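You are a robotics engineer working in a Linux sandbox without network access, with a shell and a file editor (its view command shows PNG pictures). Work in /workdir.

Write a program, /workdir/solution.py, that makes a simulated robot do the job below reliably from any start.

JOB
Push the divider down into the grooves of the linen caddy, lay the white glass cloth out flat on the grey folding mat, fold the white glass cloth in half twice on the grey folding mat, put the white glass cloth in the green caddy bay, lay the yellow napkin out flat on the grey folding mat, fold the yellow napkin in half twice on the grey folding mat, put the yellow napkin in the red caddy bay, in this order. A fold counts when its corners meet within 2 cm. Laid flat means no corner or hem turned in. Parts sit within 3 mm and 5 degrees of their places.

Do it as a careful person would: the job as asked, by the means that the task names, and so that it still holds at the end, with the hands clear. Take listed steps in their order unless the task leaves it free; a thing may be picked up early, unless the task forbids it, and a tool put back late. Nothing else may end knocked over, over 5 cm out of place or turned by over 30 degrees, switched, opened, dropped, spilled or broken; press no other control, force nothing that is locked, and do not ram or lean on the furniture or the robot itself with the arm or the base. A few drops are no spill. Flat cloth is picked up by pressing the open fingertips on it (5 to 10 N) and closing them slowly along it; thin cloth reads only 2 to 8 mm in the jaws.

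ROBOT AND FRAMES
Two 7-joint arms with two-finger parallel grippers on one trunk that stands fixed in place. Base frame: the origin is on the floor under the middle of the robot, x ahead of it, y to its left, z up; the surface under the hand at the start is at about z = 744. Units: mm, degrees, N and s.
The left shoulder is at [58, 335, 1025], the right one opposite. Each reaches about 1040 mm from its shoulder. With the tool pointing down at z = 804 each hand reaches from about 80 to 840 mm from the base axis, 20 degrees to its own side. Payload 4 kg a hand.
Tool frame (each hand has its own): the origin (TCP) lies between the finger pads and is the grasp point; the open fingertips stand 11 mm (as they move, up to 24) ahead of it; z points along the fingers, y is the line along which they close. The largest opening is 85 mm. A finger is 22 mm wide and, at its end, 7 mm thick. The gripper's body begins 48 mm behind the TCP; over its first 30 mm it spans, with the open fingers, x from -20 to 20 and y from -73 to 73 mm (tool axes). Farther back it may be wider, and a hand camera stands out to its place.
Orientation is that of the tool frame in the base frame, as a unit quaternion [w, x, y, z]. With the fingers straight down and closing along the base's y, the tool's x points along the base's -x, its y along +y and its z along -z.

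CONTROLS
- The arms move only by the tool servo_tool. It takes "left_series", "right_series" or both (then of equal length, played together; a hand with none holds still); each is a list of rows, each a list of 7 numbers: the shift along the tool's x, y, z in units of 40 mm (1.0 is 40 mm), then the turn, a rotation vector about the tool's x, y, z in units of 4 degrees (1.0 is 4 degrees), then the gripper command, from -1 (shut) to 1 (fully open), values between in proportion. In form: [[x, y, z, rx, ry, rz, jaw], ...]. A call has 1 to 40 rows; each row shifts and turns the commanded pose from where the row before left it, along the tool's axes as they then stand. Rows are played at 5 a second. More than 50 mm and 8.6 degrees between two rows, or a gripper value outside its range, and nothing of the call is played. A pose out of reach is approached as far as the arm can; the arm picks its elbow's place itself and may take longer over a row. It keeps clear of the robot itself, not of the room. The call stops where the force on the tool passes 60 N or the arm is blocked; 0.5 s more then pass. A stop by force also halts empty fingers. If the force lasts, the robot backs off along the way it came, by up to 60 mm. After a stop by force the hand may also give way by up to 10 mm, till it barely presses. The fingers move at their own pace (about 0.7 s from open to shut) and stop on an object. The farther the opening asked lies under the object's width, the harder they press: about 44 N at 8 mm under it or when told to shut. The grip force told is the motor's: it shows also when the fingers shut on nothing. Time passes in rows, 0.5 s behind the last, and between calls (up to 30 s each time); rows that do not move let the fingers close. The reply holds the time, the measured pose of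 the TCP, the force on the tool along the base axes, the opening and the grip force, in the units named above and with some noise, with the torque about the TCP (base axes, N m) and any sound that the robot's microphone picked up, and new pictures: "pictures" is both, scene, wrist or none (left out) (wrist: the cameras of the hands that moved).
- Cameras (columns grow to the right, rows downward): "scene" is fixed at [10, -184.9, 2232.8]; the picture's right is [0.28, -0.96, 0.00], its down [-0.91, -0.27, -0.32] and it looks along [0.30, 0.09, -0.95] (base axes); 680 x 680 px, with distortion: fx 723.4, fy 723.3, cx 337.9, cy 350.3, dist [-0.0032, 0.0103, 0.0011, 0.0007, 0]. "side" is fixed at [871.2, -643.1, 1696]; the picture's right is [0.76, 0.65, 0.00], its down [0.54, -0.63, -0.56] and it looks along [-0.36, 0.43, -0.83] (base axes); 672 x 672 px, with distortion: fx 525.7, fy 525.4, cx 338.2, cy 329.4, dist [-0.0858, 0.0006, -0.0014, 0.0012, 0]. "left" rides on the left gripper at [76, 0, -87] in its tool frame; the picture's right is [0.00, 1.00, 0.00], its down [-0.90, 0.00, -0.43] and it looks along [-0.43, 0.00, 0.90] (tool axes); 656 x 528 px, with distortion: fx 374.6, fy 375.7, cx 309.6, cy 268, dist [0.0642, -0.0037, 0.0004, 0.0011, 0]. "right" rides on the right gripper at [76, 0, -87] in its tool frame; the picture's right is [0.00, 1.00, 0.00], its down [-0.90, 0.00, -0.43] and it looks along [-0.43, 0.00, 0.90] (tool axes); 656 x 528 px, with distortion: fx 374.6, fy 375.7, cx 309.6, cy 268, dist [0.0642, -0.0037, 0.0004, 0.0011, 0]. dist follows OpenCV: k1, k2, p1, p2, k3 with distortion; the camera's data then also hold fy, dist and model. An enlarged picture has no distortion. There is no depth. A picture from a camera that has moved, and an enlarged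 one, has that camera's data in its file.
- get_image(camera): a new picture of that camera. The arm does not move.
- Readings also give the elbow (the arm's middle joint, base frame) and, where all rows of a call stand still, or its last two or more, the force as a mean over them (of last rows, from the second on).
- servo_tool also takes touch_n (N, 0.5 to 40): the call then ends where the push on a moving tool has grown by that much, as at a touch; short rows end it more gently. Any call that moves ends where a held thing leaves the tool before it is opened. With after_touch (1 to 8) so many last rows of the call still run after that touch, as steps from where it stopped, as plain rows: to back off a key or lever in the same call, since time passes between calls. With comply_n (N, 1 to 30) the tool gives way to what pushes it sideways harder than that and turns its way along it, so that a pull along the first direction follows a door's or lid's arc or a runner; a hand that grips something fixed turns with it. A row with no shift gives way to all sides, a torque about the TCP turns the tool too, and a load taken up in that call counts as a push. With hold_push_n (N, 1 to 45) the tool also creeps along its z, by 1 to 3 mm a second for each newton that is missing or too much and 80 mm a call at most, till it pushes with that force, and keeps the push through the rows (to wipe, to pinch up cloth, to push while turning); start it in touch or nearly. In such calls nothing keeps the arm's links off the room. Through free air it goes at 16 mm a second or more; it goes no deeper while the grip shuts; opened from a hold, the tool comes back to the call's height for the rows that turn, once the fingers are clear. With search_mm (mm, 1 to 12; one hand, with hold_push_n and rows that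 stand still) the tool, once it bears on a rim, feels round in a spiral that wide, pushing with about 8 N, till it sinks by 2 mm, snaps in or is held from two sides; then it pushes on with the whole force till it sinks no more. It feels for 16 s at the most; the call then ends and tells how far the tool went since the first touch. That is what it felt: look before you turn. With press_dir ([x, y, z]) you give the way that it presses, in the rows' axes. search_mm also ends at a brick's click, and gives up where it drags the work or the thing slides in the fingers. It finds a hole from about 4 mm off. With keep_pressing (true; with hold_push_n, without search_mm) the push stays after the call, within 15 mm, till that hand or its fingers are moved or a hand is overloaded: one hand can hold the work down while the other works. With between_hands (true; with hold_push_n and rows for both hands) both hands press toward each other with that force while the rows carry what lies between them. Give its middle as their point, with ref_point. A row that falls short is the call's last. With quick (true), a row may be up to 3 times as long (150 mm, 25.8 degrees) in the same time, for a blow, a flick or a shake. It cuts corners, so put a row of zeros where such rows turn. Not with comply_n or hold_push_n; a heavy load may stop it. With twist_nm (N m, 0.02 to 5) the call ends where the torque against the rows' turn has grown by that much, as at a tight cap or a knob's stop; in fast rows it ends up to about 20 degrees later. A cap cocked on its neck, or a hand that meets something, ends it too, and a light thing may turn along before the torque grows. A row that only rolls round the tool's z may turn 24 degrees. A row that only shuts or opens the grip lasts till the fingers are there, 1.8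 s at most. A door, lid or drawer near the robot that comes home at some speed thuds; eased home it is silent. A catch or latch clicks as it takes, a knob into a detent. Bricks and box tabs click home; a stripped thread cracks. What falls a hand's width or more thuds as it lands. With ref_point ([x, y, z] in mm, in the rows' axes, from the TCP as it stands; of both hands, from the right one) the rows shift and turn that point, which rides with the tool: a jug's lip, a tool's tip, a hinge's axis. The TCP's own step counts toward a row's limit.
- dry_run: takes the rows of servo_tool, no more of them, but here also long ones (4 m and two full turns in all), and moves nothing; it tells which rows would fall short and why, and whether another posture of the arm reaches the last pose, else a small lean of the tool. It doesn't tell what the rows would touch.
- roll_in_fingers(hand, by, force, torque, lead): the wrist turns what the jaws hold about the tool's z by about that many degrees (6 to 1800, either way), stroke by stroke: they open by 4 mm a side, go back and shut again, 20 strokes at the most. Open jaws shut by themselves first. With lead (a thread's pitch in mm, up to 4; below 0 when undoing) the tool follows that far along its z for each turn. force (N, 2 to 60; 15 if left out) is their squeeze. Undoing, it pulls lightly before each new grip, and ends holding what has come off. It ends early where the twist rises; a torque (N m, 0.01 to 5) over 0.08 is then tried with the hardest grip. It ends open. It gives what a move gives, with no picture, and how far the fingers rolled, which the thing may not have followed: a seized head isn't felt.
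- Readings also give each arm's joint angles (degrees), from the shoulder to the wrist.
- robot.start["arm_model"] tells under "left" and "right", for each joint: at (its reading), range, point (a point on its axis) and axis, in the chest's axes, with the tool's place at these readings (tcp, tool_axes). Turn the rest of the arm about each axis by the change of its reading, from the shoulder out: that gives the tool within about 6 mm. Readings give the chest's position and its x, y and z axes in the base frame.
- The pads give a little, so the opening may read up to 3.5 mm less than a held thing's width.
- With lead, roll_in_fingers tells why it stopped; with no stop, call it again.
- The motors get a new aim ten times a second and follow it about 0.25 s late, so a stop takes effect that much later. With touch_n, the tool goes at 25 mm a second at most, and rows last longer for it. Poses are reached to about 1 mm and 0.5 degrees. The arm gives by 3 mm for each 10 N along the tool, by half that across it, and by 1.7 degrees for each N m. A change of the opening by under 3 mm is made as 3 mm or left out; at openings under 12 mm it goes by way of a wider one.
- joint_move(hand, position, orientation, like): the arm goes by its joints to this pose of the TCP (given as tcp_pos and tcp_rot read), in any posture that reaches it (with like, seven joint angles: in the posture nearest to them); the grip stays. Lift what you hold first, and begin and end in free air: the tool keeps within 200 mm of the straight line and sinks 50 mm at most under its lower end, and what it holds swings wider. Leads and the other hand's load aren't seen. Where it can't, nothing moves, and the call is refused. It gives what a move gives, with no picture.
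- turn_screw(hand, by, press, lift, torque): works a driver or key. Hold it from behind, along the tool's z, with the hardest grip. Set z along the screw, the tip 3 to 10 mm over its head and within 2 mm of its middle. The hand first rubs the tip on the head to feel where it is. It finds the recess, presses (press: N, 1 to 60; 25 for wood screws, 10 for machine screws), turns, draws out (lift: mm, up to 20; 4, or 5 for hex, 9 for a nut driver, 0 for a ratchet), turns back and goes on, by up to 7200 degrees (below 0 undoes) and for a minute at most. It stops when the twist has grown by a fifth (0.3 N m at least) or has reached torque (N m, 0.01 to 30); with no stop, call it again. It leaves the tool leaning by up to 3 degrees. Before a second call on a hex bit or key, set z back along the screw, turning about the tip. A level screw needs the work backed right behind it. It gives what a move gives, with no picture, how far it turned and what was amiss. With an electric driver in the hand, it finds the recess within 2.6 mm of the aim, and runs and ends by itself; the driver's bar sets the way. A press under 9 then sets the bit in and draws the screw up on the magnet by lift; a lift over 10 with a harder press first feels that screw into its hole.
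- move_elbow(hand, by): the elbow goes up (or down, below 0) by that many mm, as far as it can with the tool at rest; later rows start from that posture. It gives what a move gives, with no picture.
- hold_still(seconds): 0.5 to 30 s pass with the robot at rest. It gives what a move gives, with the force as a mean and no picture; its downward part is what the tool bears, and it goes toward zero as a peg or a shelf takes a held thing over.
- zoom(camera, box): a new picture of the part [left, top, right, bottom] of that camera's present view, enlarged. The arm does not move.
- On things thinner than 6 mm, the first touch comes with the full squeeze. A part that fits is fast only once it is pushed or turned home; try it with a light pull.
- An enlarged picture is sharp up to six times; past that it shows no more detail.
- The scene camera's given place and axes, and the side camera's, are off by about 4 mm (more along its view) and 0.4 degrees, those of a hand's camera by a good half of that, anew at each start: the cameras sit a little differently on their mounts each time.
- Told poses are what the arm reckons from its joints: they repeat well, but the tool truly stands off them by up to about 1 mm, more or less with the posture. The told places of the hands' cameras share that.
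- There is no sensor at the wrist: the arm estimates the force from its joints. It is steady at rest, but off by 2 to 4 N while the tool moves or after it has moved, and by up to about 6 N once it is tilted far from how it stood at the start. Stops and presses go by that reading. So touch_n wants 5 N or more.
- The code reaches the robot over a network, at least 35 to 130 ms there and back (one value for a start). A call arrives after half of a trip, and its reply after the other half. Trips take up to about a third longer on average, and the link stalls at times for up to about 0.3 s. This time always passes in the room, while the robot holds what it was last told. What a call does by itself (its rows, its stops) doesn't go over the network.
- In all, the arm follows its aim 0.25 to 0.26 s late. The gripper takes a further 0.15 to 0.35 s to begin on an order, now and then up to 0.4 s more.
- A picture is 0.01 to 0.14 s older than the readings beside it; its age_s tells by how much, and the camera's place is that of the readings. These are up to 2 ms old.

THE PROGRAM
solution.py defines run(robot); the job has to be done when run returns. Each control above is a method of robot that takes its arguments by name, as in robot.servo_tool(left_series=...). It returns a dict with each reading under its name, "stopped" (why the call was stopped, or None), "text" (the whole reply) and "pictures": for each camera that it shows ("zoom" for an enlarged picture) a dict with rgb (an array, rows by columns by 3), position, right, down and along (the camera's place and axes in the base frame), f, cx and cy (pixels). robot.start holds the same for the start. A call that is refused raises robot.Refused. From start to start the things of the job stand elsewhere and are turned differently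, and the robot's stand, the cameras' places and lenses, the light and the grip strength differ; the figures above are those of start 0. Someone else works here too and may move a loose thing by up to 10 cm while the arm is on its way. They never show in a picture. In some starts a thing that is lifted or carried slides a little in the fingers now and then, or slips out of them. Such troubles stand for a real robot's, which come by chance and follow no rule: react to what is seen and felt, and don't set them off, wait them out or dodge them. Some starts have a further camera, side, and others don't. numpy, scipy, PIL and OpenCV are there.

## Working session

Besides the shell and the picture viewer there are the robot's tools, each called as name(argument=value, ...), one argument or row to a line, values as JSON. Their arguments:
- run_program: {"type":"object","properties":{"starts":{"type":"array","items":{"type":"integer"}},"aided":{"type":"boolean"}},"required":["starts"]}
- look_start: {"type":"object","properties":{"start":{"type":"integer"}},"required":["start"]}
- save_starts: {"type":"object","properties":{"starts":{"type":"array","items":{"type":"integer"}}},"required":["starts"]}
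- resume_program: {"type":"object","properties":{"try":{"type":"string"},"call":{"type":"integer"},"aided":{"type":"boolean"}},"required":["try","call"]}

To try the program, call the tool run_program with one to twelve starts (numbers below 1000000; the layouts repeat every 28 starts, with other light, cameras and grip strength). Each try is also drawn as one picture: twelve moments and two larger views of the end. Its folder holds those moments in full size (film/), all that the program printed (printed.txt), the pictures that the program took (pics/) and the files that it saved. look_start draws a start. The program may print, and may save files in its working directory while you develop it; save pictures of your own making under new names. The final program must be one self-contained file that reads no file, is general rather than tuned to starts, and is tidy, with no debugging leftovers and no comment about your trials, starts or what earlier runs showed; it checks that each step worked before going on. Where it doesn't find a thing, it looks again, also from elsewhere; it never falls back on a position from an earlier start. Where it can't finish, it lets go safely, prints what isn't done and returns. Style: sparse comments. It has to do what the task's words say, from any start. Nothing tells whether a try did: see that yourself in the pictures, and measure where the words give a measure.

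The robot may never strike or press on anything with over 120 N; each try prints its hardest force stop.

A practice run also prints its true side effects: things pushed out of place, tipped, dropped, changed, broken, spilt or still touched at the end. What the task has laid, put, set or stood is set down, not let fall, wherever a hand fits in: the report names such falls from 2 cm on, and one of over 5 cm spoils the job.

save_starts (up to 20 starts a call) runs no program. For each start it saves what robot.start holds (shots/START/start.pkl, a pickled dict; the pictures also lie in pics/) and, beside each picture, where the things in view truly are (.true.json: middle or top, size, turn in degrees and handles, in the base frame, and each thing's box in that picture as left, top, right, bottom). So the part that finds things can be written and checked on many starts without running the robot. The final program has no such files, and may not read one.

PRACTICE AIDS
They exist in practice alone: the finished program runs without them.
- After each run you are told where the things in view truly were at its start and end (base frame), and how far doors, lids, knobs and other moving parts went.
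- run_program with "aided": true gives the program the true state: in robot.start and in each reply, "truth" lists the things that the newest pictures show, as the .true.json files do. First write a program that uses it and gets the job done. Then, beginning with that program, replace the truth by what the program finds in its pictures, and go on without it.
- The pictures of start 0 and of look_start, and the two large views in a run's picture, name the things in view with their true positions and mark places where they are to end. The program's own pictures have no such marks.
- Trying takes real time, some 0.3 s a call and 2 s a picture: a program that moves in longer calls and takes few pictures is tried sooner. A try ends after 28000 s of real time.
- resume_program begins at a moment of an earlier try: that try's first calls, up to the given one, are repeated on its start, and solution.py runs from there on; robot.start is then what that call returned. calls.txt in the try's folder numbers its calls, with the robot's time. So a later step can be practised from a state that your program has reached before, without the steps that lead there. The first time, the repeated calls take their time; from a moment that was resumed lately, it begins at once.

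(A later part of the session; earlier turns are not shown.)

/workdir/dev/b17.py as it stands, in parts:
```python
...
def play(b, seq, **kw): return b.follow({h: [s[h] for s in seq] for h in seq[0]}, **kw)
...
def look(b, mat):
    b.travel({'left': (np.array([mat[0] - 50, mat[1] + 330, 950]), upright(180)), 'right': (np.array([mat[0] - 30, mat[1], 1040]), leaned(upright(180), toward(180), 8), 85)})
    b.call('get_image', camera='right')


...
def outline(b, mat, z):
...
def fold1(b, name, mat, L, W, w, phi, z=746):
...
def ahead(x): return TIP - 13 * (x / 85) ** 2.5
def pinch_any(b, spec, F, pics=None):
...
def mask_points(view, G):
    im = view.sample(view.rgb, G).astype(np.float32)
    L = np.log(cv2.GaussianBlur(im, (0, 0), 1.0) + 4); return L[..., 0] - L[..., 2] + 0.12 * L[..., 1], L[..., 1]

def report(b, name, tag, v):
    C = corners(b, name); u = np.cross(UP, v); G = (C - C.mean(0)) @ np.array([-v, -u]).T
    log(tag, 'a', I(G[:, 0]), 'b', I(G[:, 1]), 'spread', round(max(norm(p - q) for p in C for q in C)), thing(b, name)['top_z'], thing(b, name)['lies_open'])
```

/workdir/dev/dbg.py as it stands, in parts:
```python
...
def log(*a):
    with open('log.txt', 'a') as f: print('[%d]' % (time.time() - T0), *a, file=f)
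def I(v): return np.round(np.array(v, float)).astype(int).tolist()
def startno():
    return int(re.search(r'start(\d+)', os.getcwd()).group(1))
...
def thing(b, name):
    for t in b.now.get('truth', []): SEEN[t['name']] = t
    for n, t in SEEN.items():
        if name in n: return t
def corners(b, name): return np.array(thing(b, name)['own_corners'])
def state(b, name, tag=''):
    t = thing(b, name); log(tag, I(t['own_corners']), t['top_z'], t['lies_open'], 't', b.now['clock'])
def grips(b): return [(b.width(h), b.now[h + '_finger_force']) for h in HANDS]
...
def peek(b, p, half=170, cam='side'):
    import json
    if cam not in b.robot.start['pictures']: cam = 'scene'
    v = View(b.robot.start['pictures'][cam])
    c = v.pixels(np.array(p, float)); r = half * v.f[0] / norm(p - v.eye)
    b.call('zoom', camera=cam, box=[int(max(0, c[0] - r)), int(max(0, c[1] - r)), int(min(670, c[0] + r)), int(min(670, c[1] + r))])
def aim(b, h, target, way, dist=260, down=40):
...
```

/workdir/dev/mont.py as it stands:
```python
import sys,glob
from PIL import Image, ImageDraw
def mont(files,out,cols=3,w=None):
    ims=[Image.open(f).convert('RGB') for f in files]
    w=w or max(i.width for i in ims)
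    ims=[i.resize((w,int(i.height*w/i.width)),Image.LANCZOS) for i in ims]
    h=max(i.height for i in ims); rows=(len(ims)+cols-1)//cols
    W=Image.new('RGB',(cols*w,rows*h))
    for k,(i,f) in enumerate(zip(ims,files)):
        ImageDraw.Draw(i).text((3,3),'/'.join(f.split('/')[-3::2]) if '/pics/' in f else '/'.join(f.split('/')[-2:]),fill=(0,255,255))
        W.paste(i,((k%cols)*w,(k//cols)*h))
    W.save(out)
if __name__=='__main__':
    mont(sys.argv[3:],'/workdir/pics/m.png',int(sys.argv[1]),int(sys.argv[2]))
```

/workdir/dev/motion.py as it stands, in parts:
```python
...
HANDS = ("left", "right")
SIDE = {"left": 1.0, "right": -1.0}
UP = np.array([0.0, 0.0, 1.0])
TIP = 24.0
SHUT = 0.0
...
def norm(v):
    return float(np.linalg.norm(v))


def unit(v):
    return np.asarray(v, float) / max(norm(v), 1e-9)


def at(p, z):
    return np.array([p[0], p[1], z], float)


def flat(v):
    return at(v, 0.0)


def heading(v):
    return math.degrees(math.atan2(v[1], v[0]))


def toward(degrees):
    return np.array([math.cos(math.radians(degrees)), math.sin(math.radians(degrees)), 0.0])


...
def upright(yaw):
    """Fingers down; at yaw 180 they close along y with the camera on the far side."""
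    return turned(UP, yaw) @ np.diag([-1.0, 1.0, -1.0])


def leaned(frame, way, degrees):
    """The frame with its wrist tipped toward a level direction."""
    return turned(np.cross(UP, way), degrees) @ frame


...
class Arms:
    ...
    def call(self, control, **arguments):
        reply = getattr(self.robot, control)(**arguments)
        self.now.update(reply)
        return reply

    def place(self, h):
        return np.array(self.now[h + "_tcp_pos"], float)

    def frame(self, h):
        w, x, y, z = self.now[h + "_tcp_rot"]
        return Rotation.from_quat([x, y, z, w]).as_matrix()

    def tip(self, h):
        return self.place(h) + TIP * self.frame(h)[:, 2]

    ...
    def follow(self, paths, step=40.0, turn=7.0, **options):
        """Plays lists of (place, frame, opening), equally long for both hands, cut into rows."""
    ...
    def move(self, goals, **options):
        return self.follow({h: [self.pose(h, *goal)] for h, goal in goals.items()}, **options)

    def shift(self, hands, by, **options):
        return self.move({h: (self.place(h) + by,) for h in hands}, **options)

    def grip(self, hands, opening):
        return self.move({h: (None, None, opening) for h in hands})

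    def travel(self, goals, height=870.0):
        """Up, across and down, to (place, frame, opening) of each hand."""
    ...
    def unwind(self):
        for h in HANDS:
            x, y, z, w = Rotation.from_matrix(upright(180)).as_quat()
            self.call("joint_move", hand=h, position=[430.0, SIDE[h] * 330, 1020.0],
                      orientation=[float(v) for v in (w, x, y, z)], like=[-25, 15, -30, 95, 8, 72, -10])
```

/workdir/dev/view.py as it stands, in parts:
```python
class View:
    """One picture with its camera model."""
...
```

run_program(
  starts=[11,39,67,95,123,151],
  aided=true,
)

```text
start 11: the program ran to its end; ended at 91 s after 31 calls; force stops 0; side effects: none; picture: runs/022_start11/film.png
truly, at the start (base frame, mm): linen caddy middle [528.0, -486.0, 761.0], turned -80.0 degrees; divider middle [715.0, -19.0, 781.0], turned -75.0 degrees; white glass cloth middle [453.0, 321.0, 741.0], its own corners [[297.0, 499.0, 741.0], [320.0, 139.0, 741.0], [600.0, 148.0, 741.0], [576.0, 509.0, 741.0]], 100% lying open; grey folding mat top [485.0, -95.0, 744.0], turned -90.0 degrees; green caddy bay top [429.0, -503.0, 747.0], turned -80.0 degrees; yellow napkin middle [661.0, 326.0, 740.0], its own corners [[515.0, 493.0, 741.0], [495.0, 192.0, 741.0], [798.0, 166.0, 741.0], [817.0, 468.0, 742.0]], 100% lying open; red caddy bay top [626.0, -469.0, 747.0], turned -80.0 degrees; slotted rest middle [715.0, -19.0, 752.0], turned -75.0 degrees
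truly, at the end (base frame, mm): linen caddy middle [528.0, -486.0, 761.0], turned -80.0 degrees; divider middle [715.0, -19.0, 781.0], turned -75.0 degrees; white glass cloth middle [559.0, -137.0, 769.0], its own corners [[499.0, -134.0, 749.0], [485.0, -161.0, 745.0], [569.0, -104.0, 746.0], [511.0, -128.0, 745.0]], 20% lying open; grey folding mat top [485.0, -95.0, 744.0], turned -90.0 degrees; green caddy bay top [429.0, -503.0, 747.0], turned -80.0 degrees; yellow napkin middle [661.0, 326.0, 740.0], its own corners [[515.0, 493.0, 741.0], [495.0, 192.0, 741.0], [798.0, 166.0, 741.0], [817.0, 468.0, 742.0]], 100% lying open; red caddy bay top [626.0, -469.0, 747.0], turned -80.0 degrees; slotted rest middle [715.0, -19.0, 752.0], turned -75.0 degrees

start 39: the program ran to its end; ended at 94 s after 31 calls; force stops 0; side effects: none; picture: runs/022_start39/film.png
truly, at the start (base frame, mm): linen caddy middle [528.0, -486.0, 761.0], turned -80.0 degrees; divider middle [715.0, -19.0, 781.0], turned -75.0 degrees; white glass cloth middle [453.0, 321.0, 741.0], its own corners [[297.0, 499.0, 741.0], [320.0, 139.0, 741.0], [600.0, 148.0, 741.0], [576.0, 509.0, 741.0]], 100% lying open; grey folding mat top [485.0, -95.0, 744.0], turned -90.0 degrees; green caddy bay top [429.0, -503.0, 747.0], turned -80.0 degrees; yellow napkin middle [661.0, 326.0, 740.0], its own corners [[515.0, 493.0, 741.0], [495.0, 192.0, 741.0], [798.0, 166.0, 741.0], [817.0, 468.0, 742.0]], 100% lying open; red caddy bay top [626.0, -469.0, 747.0], turned -80.0 degrees; slotted rest middle [715.0, -19.0, 752.0], turned -75.0 degrees
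truly, at the end (base frame, mm): linen caddy middle [528.0, -486.0, 761.0], turned -80.0 degrees; divider middle [715.0, -19.0, 781.0], turned -75.0 degrees; white glass cloth middle [448.0, -48.0, 748.0], its own corners [[351.0, 22.0, 746.0], [367.0, 5.0, 745.0], [367.0, 18.0, 745.0], [364.0, 20.0, 747.0]], 28% lying open; grey folding mat top [485.0, -95.0, 744.0], turned -90.0 degrees; green caddy bay top [429.0, -503.0, 747.0], turned -80.0 degrees; yellow napkin middle [661.0, 326.0, 740.0], its own corners [[515.0, 493.0, 741.0], [495.0, 191.0, 741.0], [798.0, 166.0, 741.0], [817.0, 468.0, 742.0]], 100% lying open; red caddy bay top [626.0, -469.0, 747.0], turned -80.0 degrees; slotted rest middle [715.0, -19.0, 752.0], turned -75.0 degrees

start 67: the program ran to its end; ended at 89 s after 31 calls; force stops 0; side effects: none; picture: runs/022_start67/film.png
truly, at the start (base frame, mm): linen caddy middle [528.0, -486.0, 761.0], turned -80.0 degrees; divider middle [715.0, -19.0, 781.0], turned -75.0 degrees; white glass cloth middle [453.0, 321.0, 741.0], its own corners [[297.0, 499.0, 741.0], [320.0, 139.0, 741.0], [600.0, 148.0, 741.0], [576.0, 509.0, 741.0]], 100% lying open; grey folding mat top [485.0, -95.0, 744.0], turned -90.0 degrees; green caddy bay top [429.0, -503.0, 747.0], turned -80.0 degrees; yellow napkin middle [661.0, 326.0, 740.0], its own corners [[515.0, 493.0, 741.0], [495.0, 192.0, 741.0], [798.0, 166.0, 741.0], [817.0, 468.0, 742.0]], 100% lying open; red caddy bay top [626.0, -469.0, 747.0], turned -80.0 degrees; slotted rest middle [715.0, -19.0, 752.0], turned -75.0 degrees
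truly, at the end (base frame, mm): linen caddy middle [528.0, -486.0, 761.0], turned -80.0 degrees; divider middle [715.0, -19.0, 781.0], turned -75.0 degrees; white glass cloth middle [481.0, -236.0, 759.0], its own corners [[385.0, -237.0, 745.0], [424.0, -277.0, 745.0], [405.0, -245.0, 745.0], [399.0, -245.0, 747.0]], 24% lying open; grey folding mat top [485.0, -95.0, 744.0], turned -90.0 degrees; green caddy bay top [429.0, -503.0, 747.0], turned -80.0 degrees; yellow napkin middle [661.0, 326.0, 740.0], its own corners [[515.0, 493.0, 741.0], [495.0, 191.0, 741.0], [798.0, 166.0, 741.0], [817.0, 468.0, 742.0]], 100% lying open; red caddy bay top [626.0, -469.0, 747.0], turned -80.0 degrees; slotted rest middle [715.0, -19.0, 752.0], turned -75.0 degrees

start 95: the program ran to its end; ended at 94 s after 31 calls; force stops 0; side effects: none; picture: runs/022_start95/film.png
truly, at the start (base frame, mm): linen caddy middle [528.0, -486.0, 761.0], turned -80.0 degrees; divider middle [715.0, -19.0, 781.0], turned -75.0 degrees; white glass cloth middle [453.0, 321.0, 741.0], its own corners [[297.0, 499.0, 741.0], [320.0, 139.0, 741.0], [600.0, 148.0, 741.0], [576.0, 509.0, 741.0]], 100% lying open; grey folding mat top [485.0, -95.0, 744.0], turned -90.0 degrees; green caddy bay top [429.0, -503.0, 747.0], turned -80.0 degrees; yellow napkin middle [661.0, 326.0, 740.0], its own corners [[515.0, 493.0, 741.0], [495.0, 192.0, 741.0], [798.0, 166.0, 741.0], [817.0, 468.0, 742.0]], 100% lying open; red caddy bay top [626.0, -469.0, 747.0], turned -80.0 degrees; slotted rest middle [715.0, -19.0, 752.0], turned -75.0 degrees
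truly, at the end (base frame, mm): linen caddy middle [528.0, -486.0, 761.0], turned -80.0 degrees; divider middle [715.0, -19.0, 781.0], turned -75.0 degrees; white glass cloth middle [455.0, -53.0, 749.0], its own corners [[367.0, 39.0, 745.0], [370.0, -18.0, 745.0], [374.0, 15.0, 745.0], [371.0, 21.0, 747.0]], 29% lying open; grey folding mat top [485.0, -95.0, 744.0], turned -90.0 degrees; green caddy bay top [429.0, -503.0, 747.0], turned -80.0 degrees; yellow napkin middle [661.0, 326.0, 740.0], its own corners [[515.0, 493.0, 741.0], [495.0, 192.0, 741.0], [798.0, 166.0, 741.0], [817.0, 468.0, 742.0]], 100% lying open; red caddy bay top [626.0, -469.0, 747.0], turned -80.0 degrees; slotted rest middle [715.0, -19.0, 752.0], turned -75.0 degrees

start 123: the program ran to its end; ended at 86 s after 31 calls; force stops 0; side effects: none; picture: runs/022_start123/film.png
truly, at the start (base frame, mm): linen caddy middle [528.0, -486.0, 761.0], turned -80.0 degrees; divider middle [715.0, -19.0, 781.0], turned -75.0 degrees; white glass cloth middle [453.0, 321.0, 741.0], its own corners [[297.0, 499.0, 741.0], [320.0, 139.0, 741.0], [600.0, 148.0, 741.0], [576.0, 509.0, 741.0]], 100% lying open; grey folding mat top [485.0, -95.0, 744.0], turned -90.0 degrees; green caddy bay top [429.0, -503.0, 747.0], turned -80.0 degrees; yellow napkin middle [661.0, 326.0, 740.0], its own corners [[515.0, 493.0, 741.0], [495.0, 192.0, 741.0], [798.0, 166.0, 741.0], [817.0, 468.0, 742.0]], 100% lying open; red caddy bay top [626.0, -469.0, 747.0], turned -80.0 degrees; leaflet middle [864.0, -378.0, 873.0], turned -91.0 degrees; slotted rest middle [715.0, -19.0, 752.0], turned -75.0 degrees
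truly, at the end (base frame, mm): linen caddy middle [528.0, -486.0, 761.0], turned -80.0 degrees; divider middle [715.0, -19.0, 781.0], turned -75.0 degrees; white glass cloth middle [499.0, -171.0, 768.0], its own corners [[429.0, -202.0, 745.0], [446.0, -219.0, 745.0], [457.0, -197.0, 745.0], [451.0, -190.0, 745.0]], 17% lying open; grey folding mat top [485.0, -95.0, 744.0], turned -90.0 degrees; green caddy bay top [429.0, -503.0, 747.0], turned -80.0 degrees; yellow napkin middle [661.0, 326.0, 740.0], its own corners [[515.0, 493.0, 741.0], [495.0, 192.0, 741.0], [798.0, 166.0, 741.0], [817.0, 468.0, 742.0]], 100% lying open; red caddy bay top [626.0, -469.0, 747.0], turned -80.0 degrees; slotted rest middle [715.0, -19.0, 752.0], turned -75.0 degrees

start 151: the program ran to its end; ended at 92 s after 31 calls; force stops 0; side effects: none; picture: runs/022_start151/film.png
truly, at the start (base frame, mm): linen caddy middle [528.0, -486.0, 761.0], turned -80.0 degrees; divider middle [715.0, -19.0, 781.0], turned -75.0 degrees; white glass cloth middle [453.0, 321.0, 741.0], its own corners [[297.0, 499.0, 741.0], [320.0, 139.0, 741.0], [600.0, 148.0, 741.0], [576.0, 509.0, 741.0]], 100% lying open; grey folding mat top [485.0, -95.0, 744.0], turned -90.0 degrees; green caddy bay top [429.0, -503.0, 747.0], turned -80.0 degrees; yellow napkin middle [661.0, 326.0, 740.0], its own corners [[515.0, 493.0, 741.0], [495.0, 192.0, 741.0], [798.0, 166.0, 741.0], [817.0, 468.0, 742.0]], 100% lying open; red caddy bay top [626.0, -469.0, 747.0], turned -80.0 degrees; slotted rest middle [715.0, -19.0, 752.0], turned -75.0 degrees; leaflet middle [864.0, -378.0, 873.0], turned -91.0 degrees
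truly, at the end (base frame, mm): linen caddy middle [528.0, -486.0, 761.0], turned -80.0 degrees; divider middle [715.0, -19.0, 781.0], turned -75.0 degrees; white glass cloth middle [453.0, -51.0, 749.0], its own corners [[357.0, 20.0, 747.0], [367.0, -12.0, 745.0], [375.0, 21.0, 745.0], [368.0, 20.0, 747.0]], 28% lying open; grey folding mat top [485.0, -95.0, 744.0], turned -90.0 degrees; green caddy bay top [429.0, -503.0, 747.0], turned -80.0 degrees; yellow napkin middle [661.0, 326.0, 740.0], its own corners [[515.0, 493.0, 741.0], [495.0, 192.0, 741.0], [798.0, 166.0, 741.0], [817.0, 468.0, 742.0]], 100% lying open; red caddy bay top [626.0, -469.0, 747.0], turned -80.0 degrees; slotted rest middle [715.0, -19.0, 752.0], turned -75.0 degrees
```

```bash
cd /workdir; for s in 11 39 67 95 123 151; do echo == $s; cat runs/022_start$s/log.txt; done; ls runs/022_start11/pics
```

```text
== 11
[65]   pinch [(2.7, 10.0, 742), (2.7, 11.5, 741)] 758.0
[96]  hang [[281, 39, 770], [400, -301, 768], [414, -305, 770], [301, 35, 771]] 907.0 0.1 t 40.3
[96]     [(2.7, 10.1), (2.4, 11.5)] None
[112]  down [[343, 58, 745], [455, -285, 747], [462, -293, 745], [352, 50, 745]] 771.0 0.51 t 44.4
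[112]     [(2.7, 10.7), (2.7, 11.6)] None [[465, 73, 755], [565, -234, 755]]
[124] FOLD1 46 gaps [9, -9, 0] [8, -8, -2] sides [362, 11, 361, 13] 760.0 0.54
[139]   profile [0, 0, -1, -2, -3, -3, -3, -3, -2, -2, -2, -3, -3, -4, -5, -5, -7, -12, -7, 39, 82, 93, 94, 95, 95, 94, 93, 93, 93, 93, 92, 89, 91, 94, 95, 95, 95, 95, 95, 94]
[139]   spine offset 2.1 edge corr 4.5 width 145
[147]   err [[1, 0, -1], [-1, -1, 0]]
[198]   pinch [(2.4, 6.3, 747), (0.0, 2.0, 746)] 772.0
[219]   hang [746, 755, 745, 745] [(2.4, 5.4), (0.0, 0.0)]
[225]   down a [2, 7, -8, -1] b [-14, -35, 51, -2] spread 88 952.0 0.12
[235] FOLD2 over 6 sign -1 a [-3, 18, -10, -5] b [-17, -39, 59, -4] spread 102 801.0 0.2
== 39
[59]   pinch [(2.7, 10.9, 741), (3.0, 2.9, 742)] 758.0
[92]  hang [[288, 42, 773], [397, -302, 771], [410, -308, 771], [306, 38, 774]] 909.0 0.11 t 39.4
[92]     [(2.7, 10.8), (2.7, 2.3)] None
[108]  down [[342, 59, 745], [453, -284, 747], [460, -292, 745], [352, 51, 745]] 770.0 0.5 t 43.5
[108]     [(2.7, 10.7), (2.7, 2.8)] None [[464, 74, 754], [565, -234, 755]]
[119] FOLD1 46 gaps [8, -10, 0] [7, -8, -2] sides [361, 11, 359, 13] 759.0 0.54
[133]   profile [0, 1, 0, 0, 1, 1, 0, -2, -7, -15, 1, 59, 95, 101, 101, 101, 101, 101, 101, 101, 101, 101, 102, 102, 97, 101, 108, 109, 109, 109, 109, 108, 107, 106, 107, 107, 106, 105, 104, 103]
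[133]   spine offset 5.6 edge corr -3.5 width 144
[138]   err [[0, 0, 0], [1, 0, 0]]
[181]   pinch [(4.6, 3.7, 746), (2.3, 22.3, 746)] 772.0
[218]   hang [777, 782, 774, 777] [(4.2, 3.2), (1.9, 22.8)]
[242]   down a [9, -12, 0, 3] b [9, -2, -5, -3] spread 24 775.0 0.27
[251] FOLD2 over 6 sign 1 a [9, -12, 0, 3] b [9, -1, -5, -3] spread 23 767.0 0.28
== 67
[62]   pinch [(2.8, 10.2, 742), (2.8, 6.1, 742)] 758.0
[95]  hang [[278, 38, 772], [403, -300, 771], [412, -307, 772], [298, 34, 772]] 909.0 0.1 t 40.3
[95]     [(2.8, 10.1), (2.8, 4.9)] None
[113]  down [[343, 61, 745], [454, -283, 746], [461, -290, 745], [353, 52, 745]] 771.0 0.5 t 44.3
[113]     [(2.8, 10.5), (2.8, 5.8)] None [[464, 74, 755], [565, -233, 755]]
[125] FOLD1 46 gaps [8, -7, 0] [7, -6, -1] sides [361, 9, 360, 11] 760.0 0.54
[138]   profile [0, 0, -1, -1, -2, -3, -5, -7, -12, 20, 81, 97, 98, 98, 97, 96, 95, 95, 95, 96, 94, 95, 98, 98, 97, 97, 97, 97, 96, 96, 97, 97, 96, 94, 94, 93, 92, 92, 91, 90]
[138]   spine offset 1.6 edge corr -5.0 width 144
[143]   err [[1, 0, 0], [0, 0, 0]]
[180]   pinch [(0.3, 1.6, 746), (2.8, 3.9, 746)] 771.0
[201]   hang [777, 810, 784, 789] [(0.0, 0.0), (2.8, 3.1)]
[207]   down a [-11, 17, -4, -2] b [-11, 2, 5, 5] spread 47 950.0 0.1
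[217] FOLD2 over 9 sign -1 a [-19, 31, -5, -7] b [-13, 12, 4, -2] spread 56 790.0 0.24
== 95
[59]   pinch [(3.1, 4.8, 742), (2.9, 8.0, 741)] 758.0
[93]  hang [[287, 39, 771], [407, -302, 773], [422, -306, 773], [309, 36, 773]] 911.0 0.11 t 39.5
[93]     [(2.9, 3.7), (2.9, 7.5)] None
[109]  down [[344, 60, 745], [454, -284, 747], [461, -291, 745], [355, 52, 745]] 771.0 0.51 t 43.5
[109]     [(2.9, 4.2), (2.9, 7.5)] None [[465, 74, 755], [565, -233, 755]]
[121] FOLD1 46 gaps [11, -8, 0] [6, -8, -2] sides [361, 10, 360, 14] 759.0 0.54
[134]   profile [0, -1, -2, -3, -3, -3, -6, -10, -14, 25, 82, 98, 99, 100, 100, 99, 99, 99, 99, 99, 99, 99, 97, 99, 103, 104, 104, 104, 104, 104, 104, 103, 103, 103, 102, 101, 101, 100, 99, 99]
[134]   spine offset 3.8 edge corr -5.0 width 144
[140]   err [[1, 0, 0], [1, 1, -1]]
[184]   pinch [(4.3, 5.5, 746), (1.9, 36.0, 745)] 775.0
[209]   hang [767, 796, 774, 779] [(2.4, 35.8), (1.9, 36.2)]
[234]   down a [25, -31, 0, 7] b [-4, 10, -4, -2] spread 57 770.0 0.29
[248] FOLD2 over 9 sign 1 a [25, -31, 0, 6] b [-4, 10, -4, -2] spread 57 769.0 0.29
== 123
[56]   pinch [(2.8, 8.6, 742), (2.8, 8.4, 742)] 758.0
[88]  hang [[289, 42, 772], [397, -302, 768], [409, -308, 768], [309, 38, 774]] 908.0 0.11 t 38.5
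[88]     [(2.8, 9.0), (2.8, 8.1)] None
[106]  down [[343, 59, 745], [456, -285, 747], [462, -292, 745], [355, 51, 745]] 772.0 0.5 t 42.5
[106]     [(2.8, 8.8), (2.8, 8.1)] None [[465, 73, 755], [566, -234, 756]]
[118] FOLD1 46 gaps [10, -9, 0] [7, -8, -2] sides [361, 11, 360, 13] 760.0 0.54
[132]   profile [0, -1, -1, -1, 1, 1, -1, -2, -4, -5, -10, -12, 35, 85, 96, 97, 98, 98, 99, 98, 97, 96, 96, 95, 95, 95, 97, 99, 100, 101, 101, 100, 100, 99, 99, 98, 97, 95, 94, 92]
[132]   spine offset 3.2 edge corr -2.5 width 143
[138]   err [[0, 0, 0], [1, 0, -1]]
[191]   pinch [(3.6, 26.4, 747), (3.6, 6.0, 746)] 772.0
[226]   hang [779, 793, 776, 777] [(3.2, 26.8), (2.8, 3.5)]
[235]   down a [-5, 11, 2, -8] b [-6, -8, 11, 2] spread 27 955.0 0.08
[247] FOLD2 over 12 sign -1 a [-5, 16, -1, -10] b [-16, -5, 12, 9] spread 29 843.0 0.17
== 151
[60]   pinch [(3.6, 2.6, 742), (2.7, 7.4, 742)] 758.0
[91]  hang [[293, 42, 772], [399, -303, 772], [412, -309, 772], [306, 36, 774]] 910.0 0.11 t 40.3
[91]     [(3.2, 2.1), (2.7, 7.6)] None
[109]  down [[345, 60, 745], [453, -284, 747], [459, -292, 745], [354, 53, 745]] 771.0 0.51 t 44.4
[109]     [(3.2, 2.4), (2.7, 7.6)] None [[465, 74, 755], [564, -234, 755]]
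[120] FOLD1 46 gaps [8, -8, 0] [7, -8, -2] sides [361, 11, 361, 11] 759.0 0.54
[134]   profile [0, -1, 0, 1, 1, 2, 3, 1, 0, 1, -1, -1, -1, -5, -8, 36, 85, 99, 100, 101, 101, 101, 101, 101, 102, 102, 101, 100, 100, 99, 97, 97, 99, 99, 99, 99, 99, 98, 97, 96]
[134]   spine offset 4.9 edge corr 1.0 width 145
[139]   err [[0, 0, 1], [0, 0, 0]]
[182]   pinch [(3.6, 21.3, 747), (2.7, 4.3, 746)] 774.0
[223]   hang [778, 794, 775, 778] [(3.6, 21.5), (2.7, 4.1)]
[254]   down a [10, -23, 6, 7] b [6, 7, -10, -3] spread 34 777.0 0.27
[264] FOLD2 over 12 sign 1 a [10, -23, 6, 7] b [7, 7, -10, -4] spread 34 777.0 0.28
000_left.json
000_left.png
000_right.json
000_right.png
000_scene.json
000_scene.png
000_side.json
000_side.png
022_right.json
022_right.png
025_right.json
025_right.png
034_left.json
034_left.png
034_right.json
034_right.png
036_zoom.json
036_zoom.png
044_right.json
044_right.png
```

```bash
cd /workdir; cat dev/pm.py; ls runs/022_start39/pics runs/022_start95/pics | tr '\n' ' '; grep -n "stop\|block" runs/022_start123/calls.txt | head
```

```text
# pm.py RUN COLS WIDTH start:idx,idx ... (idx into the sorted list of non-initial pictures)
import sys,glob
sys.path.insert(0,'/workdir/dev')
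from mont import mont
run,cols,w=sys.argv[1],int(sys.argv[2]),int(sys.argv[3]); files=[]
for a in sys.argv[4:]:
    s,ix=a.split(':')
    fs=[f for f in sorted(glob.glob(f'/workdir/runs/{run}_start{s}/pics/*.png')) if '/000_' not in f]
    files+=[fs[int(i)] for i in ix.split(',') if -len(fs)<=int(i)<len(fs)] if ix else fs
mont(files,'/workdir/pics/m.png',cols,w)
runs/022_start39/pics: 000_left.json 000_left.png 000_right.json 000_right.png 000_scene.json 000_scene.png 000_side.json 000_side.png 022_right.json 022_right.png 025_right.json 025_right.png 033_left.json 033_left.png 033_right.json 033_right.png 036_zoom.json 036_zoom.png 044_right.json 044_right.png  runs/022_start95/pics: 000_left.json 000_left.png 000_right.json 000_right.png 000_scene.json 000_scene.png 000_side.json 000_side.png 022_right.json 022_right.png 025_right.json 025_right.png 033_left.json 033_left.png 033_right.json 033_right.png 036_zoom.json 036_zoom.png 044_right.json 044_right.png 
```

```bash
cd /workdir; python3 dev/pm.py 022 4 480 39:1,3,4,5 95:1,3,4,5 151:1,3,4,5
```

```text
(no output)
```

View /workdir/pics/m.png

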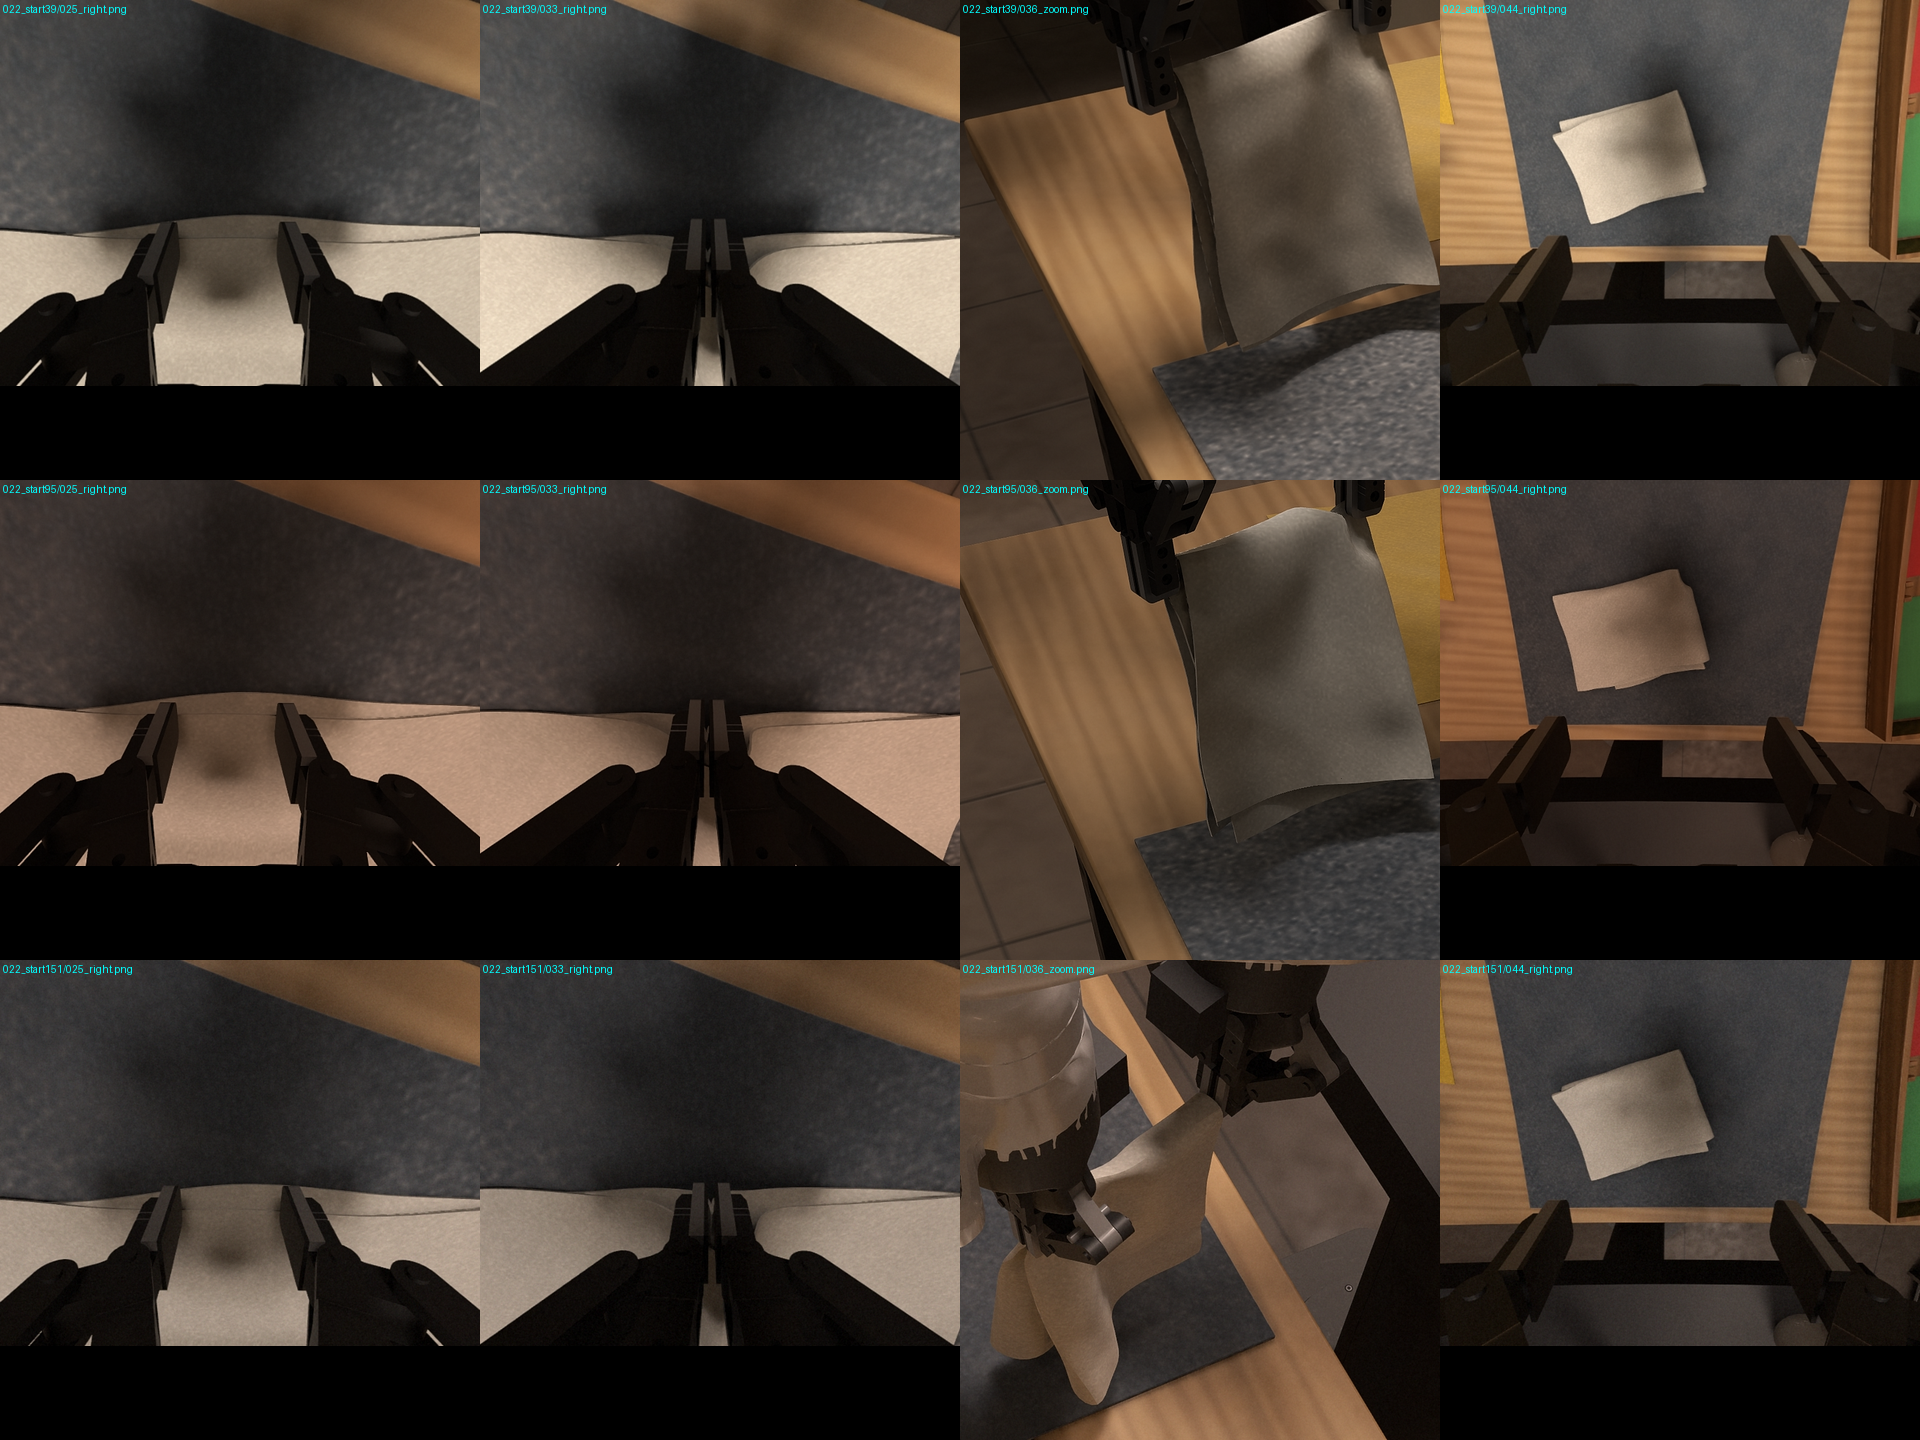

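```bash
cd /workdir
for d in runs/018_*; do echo == $d; grep -A12 FOLD2 $d/log.txt; done
```

```text
== runs/018_start11
FOLD2 48 10 5 10 0 gaps(a,b,z) [[13, 7, 0], [-26, 6, 0], [5, -3, 0], [8, -10, 1]] 39 766.0 0.27
start spread 39 [[-10, 10, 0], [2, -27, 0], [1, 6, 0], [7, 11, 1]] at [375, -6, 745] 766.0 0.27
  grip (1.9, 26.2) [475, -134, 746] [1, -2, 5]
gripped spread 36 [[-10, 6, 0], [2, -25, 0], [1, 8, 0], [7, 11, 1]] at [375, -8, 745] 771.0 0.24
drag spread 29 [[-13, 0, 0], [-5, -16, 0], [5, 8, 0], [12, 8, 2]] at [351, -184, 746] 820.0 0.24
in spread 36 [[-16, -12, -1], [0, -8, -1], [4, 10, 0], [12, 11, 2]] at [358, -417, 749] 775.0 0.27
    (1.9, 26.5)
END S 30 8 65 spread 37 [[-16, -12, -1], [0, -8, -1], [4, 10, 0], [12, 12, 2]] at [358, -418, 749] 768.0 0.28
== runs/018_start123
FOLD2 48 10 5 12 0 gaps(a,b,z) [[-2, 59, 0], [-25, 63, 0], [7, -79, 0], [21, -43, 0]] 145 784.0 0.34
start spread 145 [[-56, -20, 0], [-53, -42, 0], [73, 30, 0], [35, 32, 0]] at [426, 14, 745] 784.0 0.34
  grip (2.8, 5.7) [410, -27, 746] [1, 2, 6]
gripped spread 143 [[-46, -27, 1], [-53, -43, 0], [68, 33, 0], [30, 36, 0]] at [431, 10, 745] 787.0 0.31
hang spread 304 [[-23, -58, 174], [-54, 21, -74], [68, 92, -74], [10, -55, -27]] at [431, -49, 819] 1005.0 0.24
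in spread 200 [[-45, 46, 6], [-45, -25, 8], [61, 88, -8], [29, -109, -6]] at [379, -479, 756] 792.0 0.32
    (2.8, 5.1)
END K 35 8 250 spread 204 [[-49, 47, -4], [-44, -24, 12], [62, 89, -4], [32, -113, -4]] at [378, -480, 752] 789.0 0.32
== runs/018_start151
FOLD2 48 10 5 12 0 gaps(a,b,z) [[-7, 21, -1], [-9, -3, -1], [7, -7, -1], [9, -11, 4]] 36 767.0 0.29
start spread 36 [[-18, -13, -1], [6, -7, -1], [5, 9, -1], [8, 12, 4]] at [368, -10, 746] 767.0 0.29
  grip (8.3, 20.6) [441, -29, 747] [-1, -2, 8]
gripped spread 38 [[-15, -8, 12], [-10, -4, -6], [9, 6, -4], [17, 6, -2]] at [385, -12, 750] 775.0 0.26
hang spread 208 [[-50, -24, 52], [56, 47, -112], [-8, -12, 26], [2, -10, 35]] at [440, -78, 936] 1007.0 0.11
in spread 195 [[-63, 18, 4], [109, -72, -2], [-27, 28, -2], [-18, 26, -1]] at [409, -432, 750] 788.0 0.26
    (5.3, 13.6)
END H 50 0 240 spread 200 [[-64, 20, 0], [112, -76, 0], [-27, 28, 0], [-21, 28, 0]] at [407, -428, 748] 787.0 0.27
== runs/018_start39
FOLD2 48 10 5 10 0 gaps(a,b,z) [[3, -4, 2], [-16, -8, -1], [8, 4, -1], [5, 9, 0]] 27 780.0 0.28
start spread 27 [[3, 4, 2], [12, -13, -1], [-6, 6, -1], [-10, 2, 0]] at [394, 10, 746] 780.0 0.28
  grip (6.8, 16.1) [482, -130, 749] [2, -5, 9]
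gripped spread 26 [[0, 1, 2], [14, -10, -1], [-5, 7, -1], [-9, 2, 0]] at [392, 6, 746] 779.0 0.27
hang spread 40 [[8, 16, 5], [7, -8, 1], [-17, -14, -4], [1, 6, -1]] at [403, -56, 822] 1000.0 0.08
in spread 34 [[7, 10, 1], [8, -20, -1], [-18, 2, -1], [2, 8, 0]] at [356, -439, 749] 796.0 0.25
    (3.4, 9.0)
END S 30 8 240 spread 34 [[7, 10, 1], [8, -20, -1], [-18, 2, -1], [2, 8, 0]] at [356, -439, 749] 796.0 0.28
== runs/018_start67
FOLD2 48 10 5 10 0 gaps(a,b,z) [[0, 0, 1], [-5, 4, -1], [15, -8, -1], [-10, 4, 2]] 27 771.0 0.28
start spread 27 [[0, 0, 1], [-2, -6, -1], [3, 16, -1], [-1, -10, 2]] at [380, -10, 746] 771.0 0.28
  grip (8.4, 15.2) [476, -124, 748] [0, 1, 10]
gripped spread 27 [[0, -2, 2], [-2, -5, -2], [3, 17, -2], [-1, -10, 2]] at [379, -13, 746] 777.0 0.24
hang spread 41 [[-14, -1, 14], [19, -7, -9], [1, 7, -16], [-7, 1, 12]] at [390, -46, 841] 1010.0 0.07
in spread 36 [[-16, -3, 0], [20, -8, 0], [0, 14, 0], [-4, -3, 0]] at [354, -464, 748] 792.0 0.24
    (4.7, 4.1)
END S 48 0 240 spread 36 [[-16, -4, 0], [20, -8, 0], [0, 14, 0], [-4, -2, 0]] at [354, -464, 748] 779.0 0.27
== runs/018_start95
FOLD2 48 10 5 12 0 gaps(a,b,z) [[9, 9, 0], [-8, 1, 0], [-15, -6, 2], [14, -4, 0]] 29 778.0 0.25
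start spread 29 [[-12, 6, 0], [2, -8, 0], [10, -12, 2], [0, 15, 0]] at [386, -18, 746] 778.0 0.25
  grip (4.3, 11.2) [452, -22, 747] [-3, 2, 8]
gripped spread 27 [[-2, 10, 1], [-6, -8, 0], [4, -14, 1], [4, 12, -1]] at [396, -18, 746] 777.0 0.23
hang spread 262 [[5, -32, 128], [-20, 30, -124], [-10, 24, -122], [24, -21, 118]] at [408, -63, 870] 1005.0 0.16
in spread 74 [[-27, 26, 16], [19, -28, -6], [27, -20, -5], [-18, 22, -6]] at [385, -443, 754] 787.0 0.3
    (3.6, 7.5)
END H 35 8 240 spread 80 [[-34, 24, 0], [26, -26, 0], [33, -20, 1], [-25, 22, 0]] at [378, -444, 748] 771.0 0.33
```

```bash
cd /workdir; cat > dev/e18.py <<'E'

def edge_seen(b, E, u, v):
    ts = np.arange(-14, 26, .5); G = E + u * ts[:, None, None] + v * np.arange(-12, 12, .5)[None, :, None]
    g = mask_points(View(b.now['pictures']['right']), G)[1].mean(1); e = ts[np.argmax(np.diff(g))]
    return e

def fold2(b, name, mat, W, over, soff, shift, w=46, F=8, sinset=16):
    C = corners(b, name); v = unit(flat(C[1] + C[2] - C[0] - C[3])); u = np.cross(UP, v)
    Q = outline(b, mat, 746); c = at(C.mean(0), 746)
    t = (Q[abs((Q - c) @ v) < 25] - c) @ u; lo, hi = np.percentile(t, 0.3), t.max()
    eo = ((C[2] + C[3]) / 2 - c) @ v - shift
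    E = c + u * lo + v * eo
    fr = upright(heading(-u) + 180); fl = leaned(upright(heading(u) + 180), u, 4)
    b.travel({'right': (E + UP * 18 - ahead(w) * fr[:, 2], fr, w)}, 830); b.call('get_image', camera='right')
    e = edge_seen(b, E, u, v); log('  edge corr', e, 'width', round(hi - lo)); E = E + u * e
    S = c + u * (hi + e - sinset) + v * soff
    p = E + u * (over - 11)
    pinch_any(b, {'left': (S + UP * 2, S + UP * 2, fl, w), 'right': (p, p, fr, w)}, F)
    P = {h: at(b.place(h), 745 - TIP * b.frame(h)[2, 2]) for h in HANDS}; R = {h: b.frame(h) for h in HANDS}
    def go(points, **kw):
        r = b.follow({h: [(P[h] - v * s + UP * z, R[h], SHUT) for s, z in points] for h in HANDS}, **kw)
        if r['stopped']: log('STOP', r['stopped'])
    hang = W / 2 - w / 2
    go([(0, 25), (0, hang + 40), (-30, hang + 40)], step=20); log('  hang', I(corners(b, name)[:, 2]), grips(b)); peek(b, c + UP * 100, 140)
    go([(30, hang - 20), (150, 28), (180, 10)], step=15); report(b, name, '  down', v)
    b.grip(HANDS, 26); b.move({h: (b.place(h) + u * SIDE[h] * 25 + UP * 10,) for h in HANDS}, step=10); b.shift(HANDS, UP * 50)
    report2(b, name, 'FOLD2 over %d soff %d shift %d' % (over, soff, shift), -v, u)
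    return -v, u

def report2(b, name, tag, out, u):
    C = corners(b, name); G = (C - C.mean(0)) @ np.array([-out, -u]).T
    log(tag, 'a', I(G[:, 0]), 'b', I(G[:, 1]), 'spread', round(max(norm(p - q) for p in C for q in C)), I(C[:, 2]), thing(b, name)['top_z'], thing(b, name)['lies_open'])

def carry(b, name, mat, out, u, inside, roll, turn):
    B = np.array(thing(b, 'green')['top']); d = toward(thing(b, 'linen')['yaw']); d = d * np.sign(d @ out) * (-1 if turn else 1)
    Q = outline(b, mat, 752); c = Q.mean(0)
    front = Q[(Q - c) @ out > 45]; t = (front - c) @ u
    mid = c + u * (t.min() + t.max()) / 2
    edge = mid + out * ((Q[abs((Q - mid) @ u) < 11] - mid) @ out).max()
    def fr(way): return upright(heading(way) + 90 + (0 if not turn else 0))
    f0 = upright((heading(out) - 90) % 360 if turn else heading(out) + 90)
    if turn: f0 = upright(heading(out) + 90)
    b.move({'right': (at(edge, 900), f0), 'left': aim(b, 'left', at(edge, 820), toward(60), 340, 30)})
    w = inside + 8; f = leaned(f0, out, roll)
    pinch_any(b, {'right': (at(edge, 747) - out * (inside - w / 2) + UP * w / 2 * math.sin(math.radians(roll)), at(edge, 747) - out * inside, f, w)}, 8)
    report2(b, name, '  gripped', out, u)
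    t0 = b.tip('right')
    def over(p, yaw): g = upright(yaw); return {'right': (p - TIP * g[:, 2], g, SHUT)}
    y0 = heading(out) + 90; y1 = y0 + (heading(d) - heading(out) + 180) % 360 - 180
    if turn and y1 > y0: y1 -= 360
    play(b, [over(at(t0 - out * 10, 745 + 80), y0), over(at(t0 - out * 70, 745 + 170), y0), over(at(t0 - out * 90, 745 + 230), y0)], step=20); report2(b, name, '  hang', out, u); b.call('get_image', camera='left')
    r = play(b, [over(at(B - d * 92, 745 + 245), y1)], step=20)
    r = play(b, [over(at(B - d * 88, 745 + 175), y1), over(at(B - d * 55, 745 + 140), y1), over(at(B + d * 55, 785), y1), over(at(B + d * 72, 762), y1)], step=15)
    u1 = np.cross(d, UP) * np.sign(np.cross(out, UP) @ u)
    report2(b, name, '  in', d, u1); log('   ', grips(b)[1], r['stopped'])
    b.move({'right': (b.place('right') + d * 4 + UP * 2, None, 26)}, step=3)
    b.shift(['right'], UP * 60)
    report2(b, name, 'END %d %d' % (inside, roll), d, u1)
    b.move({'right': (at(B - X * 20, 960), upright(180), 85)}, pictures='wrist')

def run(robot):
    b = Arms(robot); k = startno() // 28 % 6
    mat = np.array(thing(b, 'mat')['top'])
    b.unwind()
    fold1(b, 'white', mat, 280, 360, 46, 18, 742)
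    look(b, mat)
    out, u = fold2(b, 'white', mat, 360, 7.5, [-3, 2, 7][k // 2], [0, 4][k % 2])
    look(b, mat)
    carry(b, 'white', mat, out, u, [30, 42][k % 2], [8, 3][k % 2], False)
E
cat dev/motion.py dev/view.py dev/dbg.py dev/b17.py dev/e18.py > solution.py; python3 -c "import solution"
```

```text
(no output)
```

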